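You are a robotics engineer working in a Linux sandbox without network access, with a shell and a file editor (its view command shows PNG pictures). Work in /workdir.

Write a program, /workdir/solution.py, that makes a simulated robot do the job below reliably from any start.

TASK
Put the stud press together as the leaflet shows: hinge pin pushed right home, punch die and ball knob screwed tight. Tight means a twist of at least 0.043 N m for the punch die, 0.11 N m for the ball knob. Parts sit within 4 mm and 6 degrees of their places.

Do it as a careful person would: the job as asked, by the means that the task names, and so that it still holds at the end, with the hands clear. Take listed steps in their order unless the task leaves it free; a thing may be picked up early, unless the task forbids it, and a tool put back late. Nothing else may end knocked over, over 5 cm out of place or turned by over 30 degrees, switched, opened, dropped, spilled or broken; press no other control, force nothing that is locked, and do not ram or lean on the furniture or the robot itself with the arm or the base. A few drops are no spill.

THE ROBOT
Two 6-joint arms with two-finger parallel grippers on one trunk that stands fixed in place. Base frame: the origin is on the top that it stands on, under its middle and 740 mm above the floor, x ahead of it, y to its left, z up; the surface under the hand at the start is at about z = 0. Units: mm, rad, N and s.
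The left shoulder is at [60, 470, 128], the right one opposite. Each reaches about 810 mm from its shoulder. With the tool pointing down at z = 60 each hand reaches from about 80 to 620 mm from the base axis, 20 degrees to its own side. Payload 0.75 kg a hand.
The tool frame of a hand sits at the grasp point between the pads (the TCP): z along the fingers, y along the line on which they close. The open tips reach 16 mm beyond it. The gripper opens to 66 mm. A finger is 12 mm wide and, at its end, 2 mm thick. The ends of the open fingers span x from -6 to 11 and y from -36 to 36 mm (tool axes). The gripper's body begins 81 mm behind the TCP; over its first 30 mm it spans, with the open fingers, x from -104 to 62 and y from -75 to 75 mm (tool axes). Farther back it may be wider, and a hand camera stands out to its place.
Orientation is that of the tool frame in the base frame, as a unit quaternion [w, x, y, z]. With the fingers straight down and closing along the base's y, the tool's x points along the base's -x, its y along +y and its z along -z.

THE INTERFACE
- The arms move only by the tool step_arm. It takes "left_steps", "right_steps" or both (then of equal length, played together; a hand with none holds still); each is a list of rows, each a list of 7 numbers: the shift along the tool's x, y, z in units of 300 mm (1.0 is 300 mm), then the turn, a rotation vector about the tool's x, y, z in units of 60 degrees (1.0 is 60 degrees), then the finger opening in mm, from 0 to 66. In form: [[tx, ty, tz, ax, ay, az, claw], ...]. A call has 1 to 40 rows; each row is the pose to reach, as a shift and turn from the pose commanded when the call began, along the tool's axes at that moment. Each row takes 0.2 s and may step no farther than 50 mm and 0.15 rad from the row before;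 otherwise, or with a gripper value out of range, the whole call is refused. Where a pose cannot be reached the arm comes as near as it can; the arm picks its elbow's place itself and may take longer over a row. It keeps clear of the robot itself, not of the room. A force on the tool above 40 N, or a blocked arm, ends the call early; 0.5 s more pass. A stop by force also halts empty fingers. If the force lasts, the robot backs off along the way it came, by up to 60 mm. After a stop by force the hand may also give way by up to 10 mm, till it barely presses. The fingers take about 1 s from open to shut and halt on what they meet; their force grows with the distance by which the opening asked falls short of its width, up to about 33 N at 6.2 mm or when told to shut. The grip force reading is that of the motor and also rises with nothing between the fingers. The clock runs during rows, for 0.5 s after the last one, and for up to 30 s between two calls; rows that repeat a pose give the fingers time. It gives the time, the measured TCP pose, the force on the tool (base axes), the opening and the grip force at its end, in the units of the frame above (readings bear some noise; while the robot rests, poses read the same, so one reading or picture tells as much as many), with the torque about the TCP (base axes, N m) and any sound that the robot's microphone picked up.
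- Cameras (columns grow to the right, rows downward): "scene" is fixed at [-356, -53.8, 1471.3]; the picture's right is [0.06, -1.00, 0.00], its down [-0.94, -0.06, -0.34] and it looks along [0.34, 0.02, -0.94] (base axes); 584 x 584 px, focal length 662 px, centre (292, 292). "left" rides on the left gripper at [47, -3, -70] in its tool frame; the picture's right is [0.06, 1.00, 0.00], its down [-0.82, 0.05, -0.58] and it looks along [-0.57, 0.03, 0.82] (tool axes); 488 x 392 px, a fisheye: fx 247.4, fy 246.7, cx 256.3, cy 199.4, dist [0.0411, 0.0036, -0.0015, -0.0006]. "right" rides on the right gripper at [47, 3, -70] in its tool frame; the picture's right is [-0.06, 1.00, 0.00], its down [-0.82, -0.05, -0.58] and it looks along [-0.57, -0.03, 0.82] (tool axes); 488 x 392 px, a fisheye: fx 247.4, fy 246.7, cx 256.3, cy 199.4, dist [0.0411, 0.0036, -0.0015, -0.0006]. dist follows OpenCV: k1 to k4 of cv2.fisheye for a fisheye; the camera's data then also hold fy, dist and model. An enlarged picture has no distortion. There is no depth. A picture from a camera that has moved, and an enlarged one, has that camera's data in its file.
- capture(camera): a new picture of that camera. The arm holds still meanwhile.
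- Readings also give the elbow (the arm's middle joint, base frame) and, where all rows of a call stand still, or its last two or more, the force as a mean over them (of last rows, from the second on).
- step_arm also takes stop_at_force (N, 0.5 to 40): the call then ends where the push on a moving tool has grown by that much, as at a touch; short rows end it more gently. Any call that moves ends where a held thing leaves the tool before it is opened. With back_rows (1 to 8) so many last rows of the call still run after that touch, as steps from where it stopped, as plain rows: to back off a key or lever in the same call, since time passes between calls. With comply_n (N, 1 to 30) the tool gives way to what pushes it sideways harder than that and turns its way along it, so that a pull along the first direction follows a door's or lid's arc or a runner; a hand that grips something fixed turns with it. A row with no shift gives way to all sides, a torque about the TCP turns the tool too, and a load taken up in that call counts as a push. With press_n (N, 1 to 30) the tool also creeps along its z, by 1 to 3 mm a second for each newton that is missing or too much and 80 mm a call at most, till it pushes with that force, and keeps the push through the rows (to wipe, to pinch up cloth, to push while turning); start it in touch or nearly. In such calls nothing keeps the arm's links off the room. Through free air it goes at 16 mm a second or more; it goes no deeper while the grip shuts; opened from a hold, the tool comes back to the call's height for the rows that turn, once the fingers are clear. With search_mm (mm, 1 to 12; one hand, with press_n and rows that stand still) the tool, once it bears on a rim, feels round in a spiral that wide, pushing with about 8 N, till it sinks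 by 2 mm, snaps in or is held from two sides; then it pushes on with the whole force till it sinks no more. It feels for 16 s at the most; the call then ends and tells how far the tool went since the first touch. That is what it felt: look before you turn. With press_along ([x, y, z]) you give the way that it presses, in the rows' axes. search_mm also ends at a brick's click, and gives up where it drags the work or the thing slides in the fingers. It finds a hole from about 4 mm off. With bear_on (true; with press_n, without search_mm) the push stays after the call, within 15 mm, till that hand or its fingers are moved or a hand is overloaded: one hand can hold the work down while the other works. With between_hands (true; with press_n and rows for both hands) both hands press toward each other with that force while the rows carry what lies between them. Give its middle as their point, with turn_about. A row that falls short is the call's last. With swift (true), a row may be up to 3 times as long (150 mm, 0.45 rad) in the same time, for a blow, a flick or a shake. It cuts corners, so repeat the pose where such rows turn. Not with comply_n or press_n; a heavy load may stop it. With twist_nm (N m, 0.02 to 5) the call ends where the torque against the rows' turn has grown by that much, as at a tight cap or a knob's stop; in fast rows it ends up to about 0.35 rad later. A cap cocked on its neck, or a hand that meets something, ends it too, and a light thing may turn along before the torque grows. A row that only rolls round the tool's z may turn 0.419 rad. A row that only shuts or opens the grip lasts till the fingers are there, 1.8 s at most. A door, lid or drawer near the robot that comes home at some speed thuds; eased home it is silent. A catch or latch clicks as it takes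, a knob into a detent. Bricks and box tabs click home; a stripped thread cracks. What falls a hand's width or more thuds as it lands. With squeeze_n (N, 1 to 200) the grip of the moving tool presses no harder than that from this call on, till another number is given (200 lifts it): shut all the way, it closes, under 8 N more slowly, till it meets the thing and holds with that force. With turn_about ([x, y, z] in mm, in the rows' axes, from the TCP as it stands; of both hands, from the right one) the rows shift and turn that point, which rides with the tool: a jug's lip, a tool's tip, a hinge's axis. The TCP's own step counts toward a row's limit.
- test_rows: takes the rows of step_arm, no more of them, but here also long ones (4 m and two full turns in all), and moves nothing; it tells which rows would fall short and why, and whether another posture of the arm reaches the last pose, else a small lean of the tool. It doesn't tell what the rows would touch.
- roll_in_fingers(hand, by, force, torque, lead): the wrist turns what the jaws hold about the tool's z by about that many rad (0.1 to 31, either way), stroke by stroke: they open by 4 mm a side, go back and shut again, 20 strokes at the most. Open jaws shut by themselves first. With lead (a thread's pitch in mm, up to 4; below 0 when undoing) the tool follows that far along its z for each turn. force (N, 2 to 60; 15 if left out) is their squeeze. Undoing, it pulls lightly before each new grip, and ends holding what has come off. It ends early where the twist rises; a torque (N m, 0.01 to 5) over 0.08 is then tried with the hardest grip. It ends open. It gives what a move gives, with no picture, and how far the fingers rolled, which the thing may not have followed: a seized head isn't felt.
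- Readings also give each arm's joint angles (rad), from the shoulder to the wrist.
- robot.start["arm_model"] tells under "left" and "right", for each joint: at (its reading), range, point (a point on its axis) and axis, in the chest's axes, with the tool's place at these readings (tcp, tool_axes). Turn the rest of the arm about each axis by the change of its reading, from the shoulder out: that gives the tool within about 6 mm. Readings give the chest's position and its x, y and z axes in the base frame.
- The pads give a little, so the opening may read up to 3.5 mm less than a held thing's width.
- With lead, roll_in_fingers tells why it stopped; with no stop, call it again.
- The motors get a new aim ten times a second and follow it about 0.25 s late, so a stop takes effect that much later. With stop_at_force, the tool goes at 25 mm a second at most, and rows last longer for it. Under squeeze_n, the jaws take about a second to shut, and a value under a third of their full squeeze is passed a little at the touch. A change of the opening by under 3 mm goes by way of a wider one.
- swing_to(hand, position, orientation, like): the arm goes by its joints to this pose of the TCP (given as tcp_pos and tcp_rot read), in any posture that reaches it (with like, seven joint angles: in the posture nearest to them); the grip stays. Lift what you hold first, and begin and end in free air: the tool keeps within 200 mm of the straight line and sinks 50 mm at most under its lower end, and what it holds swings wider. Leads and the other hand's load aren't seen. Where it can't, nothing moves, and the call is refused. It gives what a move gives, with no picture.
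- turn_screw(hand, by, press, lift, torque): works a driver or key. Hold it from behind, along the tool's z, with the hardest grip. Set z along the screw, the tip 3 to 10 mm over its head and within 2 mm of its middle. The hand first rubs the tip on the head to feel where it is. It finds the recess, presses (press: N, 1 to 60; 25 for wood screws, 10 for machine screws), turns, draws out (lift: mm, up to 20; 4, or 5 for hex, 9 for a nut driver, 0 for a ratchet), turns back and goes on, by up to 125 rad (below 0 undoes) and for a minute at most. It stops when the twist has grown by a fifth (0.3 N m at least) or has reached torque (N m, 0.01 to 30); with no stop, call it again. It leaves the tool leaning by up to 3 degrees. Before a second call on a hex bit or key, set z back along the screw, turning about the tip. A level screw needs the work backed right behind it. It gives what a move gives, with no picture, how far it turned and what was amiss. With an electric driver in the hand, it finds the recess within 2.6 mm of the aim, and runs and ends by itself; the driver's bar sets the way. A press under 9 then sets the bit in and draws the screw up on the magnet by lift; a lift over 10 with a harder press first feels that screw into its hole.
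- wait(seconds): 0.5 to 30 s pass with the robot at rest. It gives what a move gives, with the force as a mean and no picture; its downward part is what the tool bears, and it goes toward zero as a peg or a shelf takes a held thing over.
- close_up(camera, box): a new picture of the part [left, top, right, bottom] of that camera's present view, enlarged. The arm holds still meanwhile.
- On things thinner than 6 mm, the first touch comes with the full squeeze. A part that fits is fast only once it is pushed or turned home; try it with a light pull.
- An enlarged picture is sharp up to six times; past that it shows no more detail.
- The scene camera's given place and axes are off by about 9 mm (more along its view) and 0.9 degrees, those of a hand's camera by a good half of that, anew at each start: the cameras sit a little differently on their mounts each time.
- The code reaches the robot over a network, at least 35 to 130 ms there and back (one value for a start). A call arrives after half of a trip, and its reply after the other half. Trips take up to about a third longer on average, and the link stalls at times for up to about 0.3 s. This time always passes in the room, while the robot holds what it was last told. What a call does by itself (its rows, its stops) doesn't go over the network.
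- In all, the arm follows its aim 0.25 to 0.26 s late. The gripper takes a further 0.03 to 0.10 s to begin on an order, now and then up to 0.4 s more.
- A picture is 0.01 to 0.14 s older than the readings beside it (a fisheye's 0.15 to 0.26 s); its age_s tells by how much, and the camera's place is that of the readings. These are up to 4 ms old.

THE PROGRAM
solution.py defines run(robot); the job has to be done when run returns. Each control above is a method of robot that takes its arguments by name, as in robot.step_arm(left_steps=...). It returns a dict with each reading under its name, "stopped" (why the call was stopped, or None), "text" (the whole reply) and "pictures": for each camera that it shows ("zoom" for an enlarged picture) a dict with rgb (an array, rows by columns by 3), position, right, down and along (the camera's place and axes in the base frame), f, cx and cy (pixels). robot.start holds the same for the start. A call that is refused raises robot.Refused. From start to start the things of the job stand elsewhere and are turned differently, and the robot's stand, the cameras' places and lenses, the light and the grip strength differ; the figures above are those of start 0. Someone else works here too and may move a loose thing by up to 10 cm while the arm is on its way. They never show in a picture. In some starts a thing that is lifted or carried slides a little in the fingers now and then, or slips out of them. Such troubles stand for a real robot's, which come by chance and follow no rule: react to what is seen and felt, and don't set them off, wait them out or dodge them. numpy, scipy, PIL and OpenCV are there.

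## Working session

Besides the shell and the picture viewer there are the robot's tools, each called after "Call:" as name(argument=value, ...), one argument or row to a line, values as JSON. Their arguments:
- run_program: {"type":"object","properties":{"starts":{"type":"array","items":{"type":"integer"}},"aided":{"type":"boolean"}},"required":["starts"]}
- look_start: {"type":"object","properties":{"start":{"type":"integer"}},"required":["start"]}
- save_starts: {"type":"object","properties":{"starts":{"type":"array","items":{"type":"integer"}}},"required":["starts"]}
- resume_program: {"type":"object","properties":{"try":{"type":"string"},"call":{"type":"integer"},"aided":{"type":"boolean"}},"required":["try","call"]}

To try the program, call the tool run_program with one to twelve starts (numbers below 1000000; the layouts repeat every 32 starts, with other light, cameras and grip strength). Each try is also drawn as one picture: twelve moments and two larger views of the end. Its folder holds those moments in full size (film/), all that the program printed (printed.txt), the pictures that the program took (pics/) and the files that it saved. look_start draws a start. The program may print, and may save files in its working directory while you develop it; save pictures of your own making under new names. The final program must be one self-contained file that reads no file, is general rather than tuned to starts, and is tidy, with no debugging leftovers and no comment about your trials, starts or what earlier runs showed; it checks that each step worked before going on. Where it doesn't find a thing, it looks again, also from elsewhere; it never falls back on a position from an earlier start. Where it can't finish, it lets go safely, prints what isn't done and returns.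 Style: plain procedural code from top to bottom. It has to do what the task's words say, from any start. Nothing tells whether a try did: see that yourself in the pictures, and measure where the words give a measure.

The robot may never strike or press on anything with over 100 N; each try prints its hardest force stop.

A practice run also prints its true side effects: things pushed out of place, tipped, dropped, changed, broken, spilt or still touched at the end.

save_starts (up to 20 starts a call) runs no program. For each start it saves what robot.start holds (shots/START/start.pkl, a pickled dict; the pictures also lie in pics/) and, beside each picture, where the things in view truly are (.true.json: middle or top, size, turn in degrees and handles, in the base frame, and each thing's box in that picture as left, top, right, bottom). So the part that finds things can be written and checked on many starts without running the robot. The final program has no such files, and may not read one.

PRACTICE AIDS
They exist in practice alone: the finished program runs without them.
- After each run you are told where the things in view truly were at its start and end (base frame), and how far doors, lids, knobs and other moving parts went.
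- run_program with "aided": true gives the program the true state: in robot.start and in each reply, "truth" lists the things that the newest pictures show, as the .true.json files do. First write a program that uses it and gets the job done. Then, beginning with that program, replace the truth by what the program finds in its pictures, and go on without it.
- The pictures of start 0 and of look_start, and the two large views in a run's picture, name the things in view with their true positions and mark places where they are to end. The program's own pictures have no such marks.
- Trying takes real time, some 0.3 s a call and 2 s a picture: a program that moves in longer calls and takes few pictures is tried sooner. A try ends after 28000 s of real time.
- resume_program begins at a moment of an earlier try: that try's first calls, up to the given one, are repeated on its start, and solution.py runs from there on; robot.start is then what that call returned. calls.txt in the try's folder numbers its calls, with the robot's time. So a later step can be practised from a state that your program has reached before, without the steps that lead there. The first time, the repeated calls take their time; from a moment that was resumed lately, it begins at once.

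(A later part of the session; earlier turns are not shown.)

```bash
cd /workdir && ls src dev && wc -l src/*.py && cat src/a_math.py src/b_arm.py
```

```text
dev:
build.py
core.py
dimfit.py
ed.py
exp1.py
exp10.py
exp11.py
exp12.py
exp13.py
exp14.py
exp2.py
exp3.py
exp4.py
exp5.py
exp6.py
exp7.py
exp8.py
exp9.py
fit1.py
fit2.py
fr.py
fr2.py
fr3.py
framefit.py
harness.py
last.sh
leaf.py
lib0.py
mont.py
mv.py
pins.pkl
plot.py
reach.py
rect0.py
sag.py
t1.py
t2.py
t3.py
t4.py
t5.py
tools.py
vis0.py
vw.py

src:
a_math.py
b_arm.py
c_shape.py
d_image.py
e_things.py
f_motion.py
g_sight.py
h_search.py
i_hold.py
j_frame.py
  110 src/a_math.py
  105 src/b_arm.py
  160 src/c_shape.py
  198 src/d_image.py
  142 src/e_things.py
  217 src/f_motion.py
  245 src/g_sight.py
  252 src/h_search.py
  139 src/i_hold.py
  108 src/j_frame.py
 1676 total
"""Puts the stud press together: cup die, spring, ram, punch die, lever, hinge pin, ball knob.

Lengths are in mm, angles in rad, poses are 4 x 4 matrices in the base frame.
"""
from types import SimpleNamespace

import cv2
import numpy as np
from scipy.spatial.transform import Rotation

HANDS = ("left", "right")
EX, EY, EZ = np.eye(3)
DEG = np.pi / 180


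# ---------------------------------------------------------------- poses

def unit(v):
    v = np.asarray(v, float)
    return v / np.maximum(np.linalg.norm(v, axis=-1, keepdims=True), 1e-12)


def norm(v):
    return np.linalg.norm(v, axis=-1)


def wrap(angle):
    return (angle + np.pi) % (2 * np.pi) - np.pi


def heading(angle):
    return np.stack([np.cos(angle), np.sin(angle), 0 * np.asarray(angle, float)], -1)


def azimuth(v):
    return np.arctan2(v[..., 1], v[..., 0])


def rotation(vector):
    return cv2.Rodrigues(np.array(vector, float))[0]


def rotvec(R):
    return Rotation.from_matrix(R[..., :3, :3]).as_rotvec()


def pose(R=np.eye(3), p=(0, 0, 0)):
    T = np.zeros(np.broadcast_shapes(np.shape(R)[:-2], np.shape(p)[:-1]) + (4, 4))
    T[..., :3, :3], T[..., :3, 3], T[..., 3, 3] = R, p, 1
    return T


def shift(x, y, z):
    return pose(p=np.stack(np.broadcast_arrays(x, y, z), -1))


def turn(axis, angle):
    """The turn, or an array of turns, about a unit axis through the origin."""
    K, angle = np.cross(np.eye(3), axis), np.asarray(angle, float)[..., None, None]
    return pose(np.eye(3) + np.sin(angle) * K + (1 - np.cos(angle)) * (K @ K))


SPINS = turn(EZ, np.arange(0, 360, 10) * DEG)


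def standing(x, y, z=0.0, yaw=0.0):
    return shift(x, y, z) @ turn(EZ, yaw)


def aimed(z, x, p=(0, 0, 0)):
    """The pose at p with this z axis, and its x axis as near to x as can be."""
    z = unit(z)
    y = unit(np.cross(z, x))
    return pose(np.stack(np.broadcast_arrays(np.cross(y, z), y, z), -1), p)


def inv(T):
    R = np.swapaxes(T[..., :3, :3], -1, -2)
    return pose(R, -(R @ T[..., :3, 3:])[..., 0])


def apply(T, points):
    """The points, given in the axes of T (or of each T), in the outer axes."""
    moved = np.asarray(points, float) @ np.swapaxes(T[..., :3, :3], -1, -2)
    return moved + (T[..., None, :3, 3] if T.ndim > 2 and np.ndim(points) > 1 else T[..., :3, 3])


def nudge(T, d):
    """T shifted by d[:3] and turned by d[3:] about its own origin, in the outer axes."""
    return pose(rotation(d[3:]) @ T[:3, :3], T[:3, 3] + d[:3])


def offset(A, B):
    """The nudge that takes pose A to pose B."""
    return np.concatenate([B[..., :3, 3] - A[..., :3, 3], rotvec(B @ inv(A))], -1)


def between(A, B, share):
    return nudge(A, offset(A, B) * share)


def angle_between(a, b):
    return np.arccos(np.clip(np.dot(unit(a), unit(b)), -1, 1))


def carry(arm):
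    """Maps a nudge at one point to the nudge of a point that lies this far from it."""
    M = np.eye(6)
    M[:3, 3:] = np.cross(np.eye(3), arm).T
    return M


# ---------------------------------------------------------------- the arms and their errors

SHOULDER = {"left": np.array([60.0, 470.0, 128.0]), "right": np.array([60.0, -470.0, 128.0])}
JOINT_SIGN = {"left": np.array([-1, 1, 1, -1, 1, -1.0]), "right": np.ones(6)}
UPPER_ARM, FOREARM, HAND_LENGTH, CRANK = 305.9, 299.9, 199.8, 0.1961
JOINT_LOW = np.array([-2.4, -1.7, 0.55, -2.95, 0.2, -2.95])
JOINT_HIGH = np.array([2.4, 1.15, 2.95, 2.95, 2.12, 2.95])

# From shoulder to TCP: (turns or slides, axis, joint, fixed value, how far off it may be).
CHAIN = [(0, 0, None, 0, 1.0), (0, 1, None, 0, 1.0), (0, 2, None, 0, 1.0),
         (1, 0, None, 0, 0.003), (1, 1, None, 0, 0.003), (1, 2, 0, 0, 0.03),
         (1, 0, None, 0, 0.002), (1, 1, 1, CRANK, 0.02), (0, 2, None, UPPER_ARM, 1.0),
         (1, 0, None, 0, 0.002), (1, 1, 2, -CRANK, 0.02), (0, 2, None, FOREARM, 1.0),
         (1, 2, 3, 0, 0.05), (1, 0, None, 0, 0.002), (1, 1, 4, 0, 0.04),
         (1, 0, None, 0, 0.002), (1, 2, 5, 0, 0.05), (0, 2, None, HAND_LENGTH, 0.3)]
JOINT_LINKS = [i for i, link in enumerate(CHAIN) if link[2] is not None]
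MOUNT_DOUBT = [5.0] * 3 + [0.008] * 3
ARM_DOUBT = np.array([link[4] for link in CHAIN] + MOUNT_DOUBT)


def chain_pose(hand, q, errors):
    """The TCP at motor angles q, and its nudge for a unit of each error."""
    R, p = np.eye(3), SHOULDER[hand]
    axes, points = [], []
    for (turns, axis, joint, value, _), error in zip(CHAIN, errors):
        value = value + error + (0 if joint is None else q[joint])
        axes.append(R[:, axis])
        points.append(p)
        if turns:
            R = R @ rotation(np.eye(3)[axis] * value)
        else:
            p = p + R[:, axis] * value
    axes = np.array(axes)
    turning = np.array([[link[0]] for link in CHAIN])
    moves = np.where(turning, np.cross(axes, p - np.array(points)), axes)
    return pose(R, p), np.hstack([moves, axes * turning]).T


def arm_points(hand, q):
    """Elbow, wrist and TCP pose of the ideal arm, for one posture or an array of them."""
    q = np.moveaxis(q, -1, 0)
    T = turn(EZ, q[0])
    elbow = SHOULDER[hand] + (T @ turn(EY, q[1] + CRANK))[..., :3, 2] * UPPER_ARM
    T = T @ turn(EY, q[1] + q[2])
    wrist = elbow + T[..., :3, 2] * FOREARM
    T = T @ turn(EZ, q[3]) @ turn(EY, q[4]) @ turn(EZ, q[5])
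    return elbow, wrist, pose(T[..., :3, :3], wrist + T[..., :3, 2] * HAND_LENGTH)


def ideal_pose(hand, q):
    return arm_points(hand, q)[2]


def ideal_joints(hand, T):
    """The ideal arm's angles for T, with the elbow up; a straight arm where T is too far."""
    d = T[..., :3, 3] - HAND_LENGTH * T[..., :3, 2] - SHOULDER[hand]
    far = np.clip(norm(d), 30, UPPER_ARM + FOREARM - 0.01)
    rise = np.arctan2(norm(d[..., :2]), d[..., 2])
    upper = rise - np.arccos((UPPER_ARM ** 2 + far ** 2 - FOREARM ** 2) / (2 * UPPER_ARM * far))
    fore = rise + np.arccos((FOREARM ** 2 + far ** 2 - UPPER_ARM ** 2) / (2 * FOREARM * far))
    M = turn(EY, -fore) @ turn(EZ, -azimuth(d)) @ T
    return np.stack([azimuth(d), upper - CRANK, fore - upper + CRANK,
                     np.arctan2(M[..., 1, 2], M[..., 0, 2]), np.arccos(np.clip(M[..., 2, 2], -1, 1)),
                     np.arctan2(M[..., 2, 1], -M[..., 2, 0])], -1)


def joint_room(hand, q):
    """How far each posture is from the ends of the joints' ranges and from above the shoulder."""
    wrist = arm_points(hand, q)[1] - SHOULDER[hand]
    out = np.sum(wrist * heading(q[..., 0]), -1)
    return np.minimum(np.minimum(q - JOINT_LOW, JOINT_HIGH - q).min(-1), (out - 110) / 300)


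arms = {hand: SimpleNamespace(errors=np.zeros(len(ARM_DOUBT)), play=np.zeros(6), opening=66.0, held=None,
                              greens=[]) for hand in HANDS}


def tool_pose(hand, q=None):
    """Where the TCP truly is, by what is known of the arm's errors."""
    return chain_pose(hand, arms[hand].q if q is None else q, arms[hand].errors)[0]


def rough_joints(hand, T):
    """Motor angles for T, or an array of poses, to about a millimetre."""
    return ideal_joints(hand, T) - arms[hand].errors[JOINT_LINKS]


def exact_joints(hand, T):
    q = rough_joints(hand, T)
    for _ in range(2):
        reached, rates = chain_pose(hand, q, arms[hand].errors)
        q = q + np.clip(np.linalg.lstsq(rates[:, JOINT_LINKS], offset(reached, T), rcond=1e-6)[0], -0.1, 0.1)
    return q


def motor_angles(hand, reply):
    """The motor angles that agree best with the rounded readings of joints and TCP."""
    q = np.delete(reply[hand + "_joint angles"], 2) * JOINT_SIGN[hand]
    read = pose(Rotation.from_quat(np.roll(reply[hand + "_tcp_rot"], -1)).as_matrix(), reply[hand + "_tcp_pos"])
    reached, rates = chain_pose(hand, q, np.zeros(len(CHAIN)))
    weight = 1 / np.array([0.1] * 3 + [6e-4] * 3 + [3e-4] * 6)
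    A, b = np.vstack([rates[:, JOINT_LINKS], np.eye(6)]), np.append(offset(reached, read), np.zeros(6))
    return q + np.linalg.lstsq(A * weight[:, None], b * weight, rcond=None)[0]
```

```bash
cd /workdir && cat src/e_things.py src/f_motion.py
```

```text
# ---------------------------------------------------------------- the things and the room

# The frame's axes: x to its front, y to its left, z up the ram's axis from the table.
SIDEWAYS = aimed(-EY, EX)
ANVIL_TOP, HEAD_BOTTOM, HEAD_TOP = 35.1, 99.9, 149.7
HINGE = np.array([-53.6, 0.0, 198.3])
FRAME_MIDDLE = shift(-35, 0, 0)
CHEEK = [(-38, 148), arc(HINGE[0], HINGE[2], 12.9, 3, 177, 15), (-69.4, 148)]
FRAME = [prism([arc(37, 34, 18, 0, 90, 15), arc(-107, 34, 18, 90, 180, 15), arc(-107, -34, 18, 180, 270, 15),
                arc(37, -34, 18, 270, 360, 15)], 1.8, 15.4, bevel=2),
         prism([(-119.2, 12), (-48.9, 12), (-72, 35.8), (-74, 43.8), arc(-58, 92.1, 16, 180, 100, 20), (-16.3, 114),
                (-16.3, 149.4), arc(-81, 119.4, 30, 90, 175, 17)], -15.1, 15.1, SIDEWAYS, 1),
         rod(18.8, HEAD_BOTTOM, HEAD_TOP, bevel=0.6),
         prism(CHEEK, 5.4, 15.3, SIDEWAYS, 0.5), prism(CHEEK, -15.3, -5.4, SIDEWAYS, 0.5)]
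FRAME_OUTLINE = shape(FRAME, 4, tint=blue)
FRAME_HOLES = [(5.4, shift(0, 0, ANVIL_TOP)), (8.4, shift(0, 0, HEAD_TOP)), (8.4, aimed(-EZ, EX, HEAD_BOTTOM * EZ))]
FRAME_HOLES += [(4.1, aimed(side * EY, EX, HINGE + side * 15.3 * EY)) for side in (-1, 1)]

# A round part's z is its axis, with the end that is low or goes in first at 0; the knob's 0 is its middle.
# Its `colours` each reach up to a height on that axis.
# The lever's origin is its eye; its x points to the bend and its y to the side to which it bends.
STUD = aimed(heading(30 * DEG), EZ, (186.3, 62.7, 0))
LEVER = [arc(0, 0, 10.1, 90, 270, 15), (80.8, -10), (189.8, 56.6), (182.8, 68.8), (75.1, 10)]


def tray(x, y):
    """The floor and the rim of a tray with these half sizes."""
    rims = [((-x, -y), (4.5 - x, y)), ((x - 4.5, -y), (x, y)), ((-x, -y), (x, 4.5 - y)), ((-x, y - 4.5), (x, y))]
    return [block((-x, -y, 0), (x, y, 6))] + [block((*a, 0), (*b, 11)) for a, b in rims]


MODELS = {
    "frame": shape(FRAME + [rod(17.8, 15, ANVIL_TOP)], 2.5, FRAME_HOLES, inner=True),
    "cup": shape([rod(5, 0, 16, bevel=1.2), rod(11, 15, 28.8, bevel=0.8)], 1.5, inner=True, colours=[(brass, 99)]),
    "spring": shape([rod(11.1, 0, 30, bevel=1.2)], 1.5, [(8.8, shift(0, 0, 28.8)), (8.8, aimed(-EZ, EX, 1.2 * EZ))],
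                    colours=[(grey, 99)]),
    "ram": shape([rod(8, 0, 88.5, bevel=0.8), rod(13.6, 87.7, 95.8, bevel=0.6)], 2, inner=True, colours=[(grey, 99)]),
    "punch": shape([rod(2.95, 0, 10, bevel=0.8), rod(7.55, 9, 27.6, bevel=0.2), rod(5.3, 20, 30)], 1.2, inner=True, colours=[(brass, 99)]),
    "pin": shape([rod(3.9, 0, 41, bevel=2), rod(7.85, 38.6, 56.2, bevel=0.6)], 1.5, inner=True,
                 colours=[(shiny, 38), (dark, 99)]),
    "knob": shape([rod(16.45, -16.45, 16.45, bevel=16.44)], 2, colours=[(red, 99)]),
    "lever": shape([prism(LEVER, -5, 5), rod(3.85, -1, 11, STUD, 1)], 3,
                   [(4.2, shift(0, 0, 5)), (4.2, aimed(-EZ, EX, -5 * EZ))], inner=True, colours=[(grey, 99)]),
    "die tray": shape(tray(112.5, 80) + [block((-40, -60, 6), (80, 60, 46)), block((-95, -20, 6), (-65, 20, 14)),
                                        rod(7.5, 46, 58, shift(-15, -35, 0), 0.8)], 5,
                      [(8.4, shift(55, 35, 46)), (4.4, shift(55, -35, 46)), (7.9, shift(-80, 0, 14))], inner=True),
    "lever tray": shape(tray(140, 95) + [block((x - 5, -62, 6), (x + 5, 62, 18)) for x in (-50, 80)]
                        + [rod(3, 6, 18, shift(-92, 55, 0))], 6, inner=True),
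    "leaflet": shape([prism([(0, 0), (193, 0), (147, 267), (140, 267)], -210, 210, SIDEWAYS)], 5,
                     tint=white),
}

TABLE = [block((-900, -1200, -300), (1200, 1200, 0))]
ROOM = [block((-900, 600, 0), (1200, 1200, 1500)), block((660, -1200, 0), (1200, 1200, 1500)),
        rod(48, 0, 130), rod(38, 0, 1500), block((-120, -34, 0), (0, 34, 1500))]
ROOM += [rod(radius, 0, height, standing(*SHOULDER[hand][:2])) for hand in HANDS
         for radius, height in ((112, 25), (70, 170))]

# Until they are found, these things count as filling all the room that they may take.
UNSEEN = {"frame": [block((40, -150, 0), (350, 170, 215))], "die tray": [block((-100, 0, 0), (350, 420, 105))],
          "lever tray": [block((-100, -400, 0), (350, 0, 45))],
          "leaflet": [prism([(285, 0), (600, 0), (600, 270), (430, 270)], -360, 360, SIDEWAYS)]}

world = {}


def obstacles(skip=(), unseen=True):
    """The solids of the room and of the things on the table."""
    solids = ROOM + TABLE * ("table" not in skip)
    solids += [solid for name in UNSEEN if unseen and name not in world for solid in UNSEEN[name]]
    return solids + [solid for name, T in world.items() if name not in skip for solid in placed(MODELS[name]["solids"], T)]


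def hand_limbs(opening):
    """The hand as tapered rods in the tool's axes: two ends and two radii each."""
    limbs = [((x, -62, -80), (x, 62, -80), 15, 15) for x in (-8, 8)]
    limbs += [((0, -42, -108), (0, 42, -108), 27, 27), ((0, 0, -125), (0, 0, -200), 36, 42),
              ((25, 0, -89), (51, 0, -87), 7, 14), ((-42, 0, -128), (-84, 0, -122), 18, 31)]
    for side in (-1, 1):
        tip, root = side * (opening / 2 + 1.2), side * (opening / 2 + 17)
        limbs += [((4 * x, tip, 14), (17 * x, root, -55), 2, 10) for x in (-1, 0, 1)]
    return limbs


def hand_balls(opening):
    balls = []
    for a, b, ra, rb in hand_limbs(opening):
        count = int(norm(np.subtract(a, b)) / (0.6 * (ra + rb))) + 2
        balls.append(np.linspace((*a, ra), (*b, rb), count))
    return np.vstack(balls)


def finger_solids(gap):
    """The two fingers, a little enlarged, in the tool's axes."""
    return [block((-6.5 - 0.28 * up, gap / 2 - 0.5, 17 - up), (6.5 + 0.28 * up, gap / 2 + 3 + 0.4 * up, 25 - up), T)
            for up in (8, 16, 24, 32, 40, 48, 56, 64, 72, 80) for T in (np.eye(4), turn(EZ, np.pi))]


def limb_solid(a, b, radius):
    T = aimed(np.subtract(b, a), (0.3, 0.5, 0.7), a)
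    return rod(radius, -radius, norm(np.subtract(b, a)) + radius, T, radius - 0.1)


def arm_solids(hand, skip=()):
    """The arm where it stands, with what it holds."""
    arm = arms[hand]
    elbow, wrist, T = arm_points(hand, arm.q + arm.errors[JOINT_LINKS])
    solids = [limb_solid(a, b, (ra + 2 * rb) / 3) for a, b, ra, rb in hand_limbs(arm.gap)]
    if arm.held and arm.held not in skip:
        solids += placed(MODELS[arm.held]["solids"], arm.grip)
    return placed(solids, T) + [limb_solid(SHOULDER[hand], elbow, 42), limb_solid(elbow, wrist, 42)]


def other(hand):
    return HANDS[1 - HANDS.index(hand)]


def surroundings(hand, skip=()):
    return obstacles(skip) + ([] if other(hand) in skip else arm_solids(other(hand), skip))


def clearance(hand, q, solids, opening=None, load=None):
    """How far the arm keeps from the solids in each posture, up to 30 mm.

    `load` is the name of a held thing and its pose in the tool's axes.
    """
    elbow, wrist, T = arm_points(hand, np.atleast_2d(q) + arms[hand].errors[JOINT_LINKS])
    balls = hand_balls(arms[hand].opening if opening is None else opening)
    if load:
        rim = MODELS[load[0]]["edges"][:, :3]
        balls = np.vstack([balls, np.pad(apply(load[1], rim[::len(rim) // 60 + 1]), ((0, 0), (0, 1)))])
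    share = np.linspace(0, 1, 8)[:, None]
    links = [elbow[:, None] + (wrist - elbow)[:, None] * share,
             elbow[:, None] + (SHOULDER[hand] - elbow)[:, None] * share[1:4]]
    points = np.concatenate([apply(T, balls[:, :3])] + links, 1)
    radii = np.append(balls[:, 3], [42.0] * 11)
    gaps = np.zeros(points.shape[:2])
    for group, far in ((radii <= 10, 40), (radii > 10, 72)):
        gaps[:, group] = distance_to(solids, points[:, group].reshape(-1, 3), far).reshape(len(T), -1)
    return np.minimum((gaps - radii).min(1), 30)


# ---------------------------------------------------------------- moving

class Setback(Exception):
    """A step did not work out."""


link = SimpleNamespace(robot=None, dice=np.random.default_rng(0))


def take_readings(reply):
    for hand, arm in arms.items():
        arm.q = motor_angles(hand, reply)
        arm.goal = getattr(arm, "goal", arm.q)
        arm.gap, arm.squeeze = reply[hand + "_finger_gap"], reply[hand + "_finger_force"]
        arm.force, arm.torque = np.array(reply[hand + "_contact_force"]), np.array(reply[hand + "_torque"])
    return reply


def friction_band(hand, q):
    """Half the width of the band within which friction holds each joint; it grows with the weight borne."""
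    elbow, wrist, T = arm_points(hand, q)
    elbow, wrist, tool = (np.array([elbow, wrist, T[:3, 3]]) - SHOULDER[hand]) @ heading(q[0]) / 1000
    outer = 1.2 * wrist + 0.5 * tool
    return np.array([5.0, 2.0 + 12 * abs(0.7 * elbow + outer), 4.8 + 6 * abs(outer - 1.7 * elbow), 3.0, 2.6, 3.8]) / 1000


def rows_between(start, poses, opening):
    steps = inv(start) @ poses
    return np.column_stack([steps[:, :3, 3] / 300, rotvec(steps) / (60 * DEG), [opening] * len(steps)]).tolist()


def drive(hand, path, opening=None, rest=0, lean=False, **options):
    """Leads the motors through the postures of `path`, one a row, taking up each joint's friction.

    The path counts from where the arm stands; with `lean`, from where it was last sent,
    so that a push on something stays on.
    """
    arm = arms[hand]
    arm.opening = float(np.clip(arm.opening if opening is None else opening, 0, 66))
    if not lean:
        arm.play = np.clip(arm.play + 0.6 * (arm.goal - arm.q) / friction_band(hand, arm.q), -1, 1)
        arm.goal = arm.q
    path = list(path) or [arm.goal]
    path += path[-1:] * rest
    for first in range(0, len(path), 40):
        aims, plays, before = [arm.goal + arm.play * friction_band(hand, arm.goal)], [], arm.goal
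        for q in path[first:first + 40]:
            plays.append(np.clip((plays or [arm.play])[-1] + (q - before) / 5e-4, -1, 1))
            aims.append(q + plays[-1] * friction_band(hand, q))
            before = q
        poses = ideal_pose(hand, np.array(aims))
        rows = rows_between(poses[0], poses[1:], arm.opening)
        reply = take_readings(link.robot.step_arm(**{hand + "_steps": rows}, **options))
        arm.goal, arm.play = before, plays[-1]
        if reply["stopped"] or "press_n" in options:
            arm.goal, arm.play = arm.q, np.zeros(6)
            break
    return reply


def load_of(hand):
    return (arms[hand].held, arms[hand].grip) if arms[hand].held else None


def paced(hand, corners, solids):
    """Rows along straight lines in joint space that start and end gently and pass the solids slowly."""
    fine = np.vstack([corners[:1]] + [np.linspace(a, b, 41)[1:] for a, b in zip(corners, corners[1:])])
    poses = ideal_pose(hand, fine)
    steps = offset(poses[:-1], poses[1:])
    cost = np.max([norm(steps[:, :3]) / 38, norm(steps[:, 3:]) / 0.115, np.abs(np.diff(fine, axis=0)).max(1) / 0.17], 0)
    cost *= 1 + 2 * ramp(clearance(hand, fine[1:], solids, load=load_of(hand)), 30, 12)
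    done = np.append(0, np.cumsum(cost + 1e-9))
    count = int(done[-1] + 2.2)
    speed = np.minimum(np.minimum(np.arange(count) + 1, count - np.arange(count)) / 2.5, 1)
    marks = np.cumsum(speed) / speed.sum() * done[-1]
    return np.stack([np.interp(marks, done, column) for column in fine.T], 1)


def side_step(hand, q):
    """A random posture near q, mostly higher up or drawn back."""
    dice, T = link.dice, ideal_pose(hand, q)
    kind, size = dice.integers(5), dice.uniform(0.3, 1.5)
    if kind == 0:
        return ideal_joints(hand, moved(back(T, 50 * size), z=dice.uniform(0, 30)))
    if kind == 1:
        return ideal_joints(hand, moved(T, *size * dice.normal((0, 0, 60), 30)))
    if kind == 2:
        return q + size * dice.normal((0, -0.15, 0, 0, 0, 0), 0.04)
    if kind == 3:
        return q + size * dice.normal((0, -0.1, 0, 0, 0, 0), (0.12, 0.12, 0.15, 0.3, 0.3, 0.5))
    return q + (dice.uniform(JOINT_LOW, JOINT_HIGH) - q) * 0.3 * size


def find_route(hand, start, end, solids):
    """Corners of a way through joint space that keeps clear of the solids, or None."""
    room = min(joint_room(hand, start), 0) - 0.03
    ends = clearance(hand, [start, end], solids, load=load_of(hand))
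    scale, margin = np.array([600, 600, 500, 220, 220, 110]), 22

    def free(a, b):
        q = np.linspace(a, b, int(norm((b - a) * scale) / 16) + 2)
        need = [gap - 2 + 0.004 * margin * np.maximum(norm((q - tip) * scale) - 25, 0) for gap, tip in zip(ends, (start, end))]
        need = np.minimum(np.minimum(*need), margin)
        return np.all(joint_room(hand, q) > room) and all(
            np.all(clearance(hand, q[part], solids, load=load_of(hand)) > need[part])
            for part in (slice(None, None, -4), slice(None)))

    if free(start, end):
        return [start, end]
    trees = [[[start]], [[end]]]
    for count in range(900):
        margin = 22 - count / 75
        grown, facing = trees[count % 2], trees[1 - count % 2]
        base = grown[link.dice.integers(len(grown))]
        q = side_step(hand, base[-1])
        if free(base[-1], q):
            grown.append(base + [q])
            for branch in sorted(facing, key=lambda way: norm((way[-1] - q) * scale))[:2]:
                if free(q, branch[-1]):
                    route = grown[-1] + branch[::-1]
                    route = route[::-1] if count % 2 else route
                    for i in range(len(route) - 2, 0, -1):
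                        if free(route[i - 1], route[i + 1]):
                            del route[i]
                    return route
    return None


def go_to_best(hand, poses, cost, skip=(), opening=None, rest=0):
    """Travels through free air to the cheapest pose that there is a way to, and tells which it was."""
    solids = surroundings(hand, skip)
    arms[hand].opening = arms[hand].opening if opening is None else opening
    for i in np.argsort(cost)[:5]:
        route = np.isfinite(cost[i]) and find_route(hand, arms[hand].q, exact_joints(hand, poses[i]), solids)
        if route:
            reply = drive(hand, paced(hand, np.array(route), solids), rest=rest)
            if reply["stopped"]:
                raise Setback(f"the {hand} arm was stopped on its way: {reply['stopped']}")
            return i
    raise Setback(f"the {hand} arm has no free way")


def travel(hand, target, **options):
    go_to_best(hand, [target], [0], **options)


def line(hand, start, end, step, pivot=np.eye(4)):
    """Postures in which a point of the tool goes straight from one pose to another."""
    a, b = start @ pivot, end @ pivot
    d = offset(a, b)
    count = int(max(norm(d[:3]) / step, norm(d[3:]) / min(0.1, step / 150))) + 1
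    return [exact_joints(hand, between(a, b, (k + 1) / count) @ inv(pivot)) for k in range(count)]


def slide(hand, target, step=10.0, lean=False, pivot=np.eye(4), **options):
    """Goes straight to a pose, by so many mm a row."""
    start = tool_pose(hand, arms[hand].goal if lean else None)
    return drive(hand, line(hand, start, target, step, pivot), lean=lean, **options)


def settle(hand, target, within=0.8, tries=6, weights=(1, 1, 1), pivot=np.eye(4)):
    """Corrects the arm until a point of the tool rests at the target, leaving alone the joints that are right."""
    arm = arms[hand]
    aim = exact_joints(hand, target)
    for left in range(tries, -1, -1):
        reached, rates = chain_pose(hand, arm.q, arm.errors)
        miss = offset(reached @ pivot, target @ pivot)
        there = norm(miss[:3] * weights) < within and norm(miss[3:]) < 0.012 * max(within, 1)
        if there or not left:
            return there
        rates = carry(reached[:3, :3] @ pivot[:3, 3]) @ rates[:, JOINT_LINKS] * np.append(weights, [60] * 3)[:, None]
        moving = np.abs(aim - arm.q) * norm(rates.T) > np.array([2.0, 2.0, 1.6, 0, 0, 0]) * within
        step = np.zeros(6)
        step[moving] = np.linalg.lstsq(rates[:, moving], rates @ (aim - arm.q), rcond=0.05)[0]
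        step[np.abs(step) * norm(rates.T) < 0.3 * within] = 0
        drive(hand, np.linspace(arm.q, arm.q + np.clip(step, -0.06, 0.06), 3)[1:])


def set_fingers(hand, opening, lean=False, **options):
    return drive(hand, [], opening, rest=2, lean=lean, **options)


def moved(T, x=0.0, y=0.0, z=0.0):
    """T shifted along the base's axes."""
    return shift(x, y, z) @ T


def back(T, distance):
    """T drawn back along its own z."""
    return T @ shift(0, 0, -distance)


def posture_cost(hand, q):
    """Grows toward the ends of the joints' ranges, a straight wrist and a stretched arm."""
    room = joint_room(hand, q)
    cost = 12 * ramp(room, 0.35, 0) ** 2 + 6 * ramp(q[..., 4], 0.7, 0.2) + 4 * ramp(q[..., 2], 1.2, 0.5)
    return np.where(room > 0, cost + 0.4 * np.abs(q[..., 3]) + 0.2 * np.abs(q[..., 5]), np.inf)


def rate_poses(hand, poses, solids, opening=None, load=None, want=15.0, need=2.0):
    """The cost of each row of poses that the arm has to pass in turn; infinite where it cannot."""
    q = rough_joints(hand, poses)
    cost = posture_cost(hand, q).max(1)
    cost[np.abs(np.diff(q, axis=1)).max((1, 2), initial=0) > 1.5] = np.inf
    gap = np.full(len(q), 30.0)
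    for k in range(q.shape[1]):
        i = np.flatnonzero(np.isfinite(cost) & (gap > need))
        if len(i):
            gap[i] = np.minimum(gap[i], clearance(hand, q[i, k], solids, opening, load))
    return np.where(gap > need, cost + 20 * ramp(gap, want, need) ** 2, np.inf)


def park(hand):
    side = np.sign(SHOULDER[hand][1])
    travel(hand, aimed(-EZ, -heading(-0.5 * side), (270, 360 * side, 300)))
```

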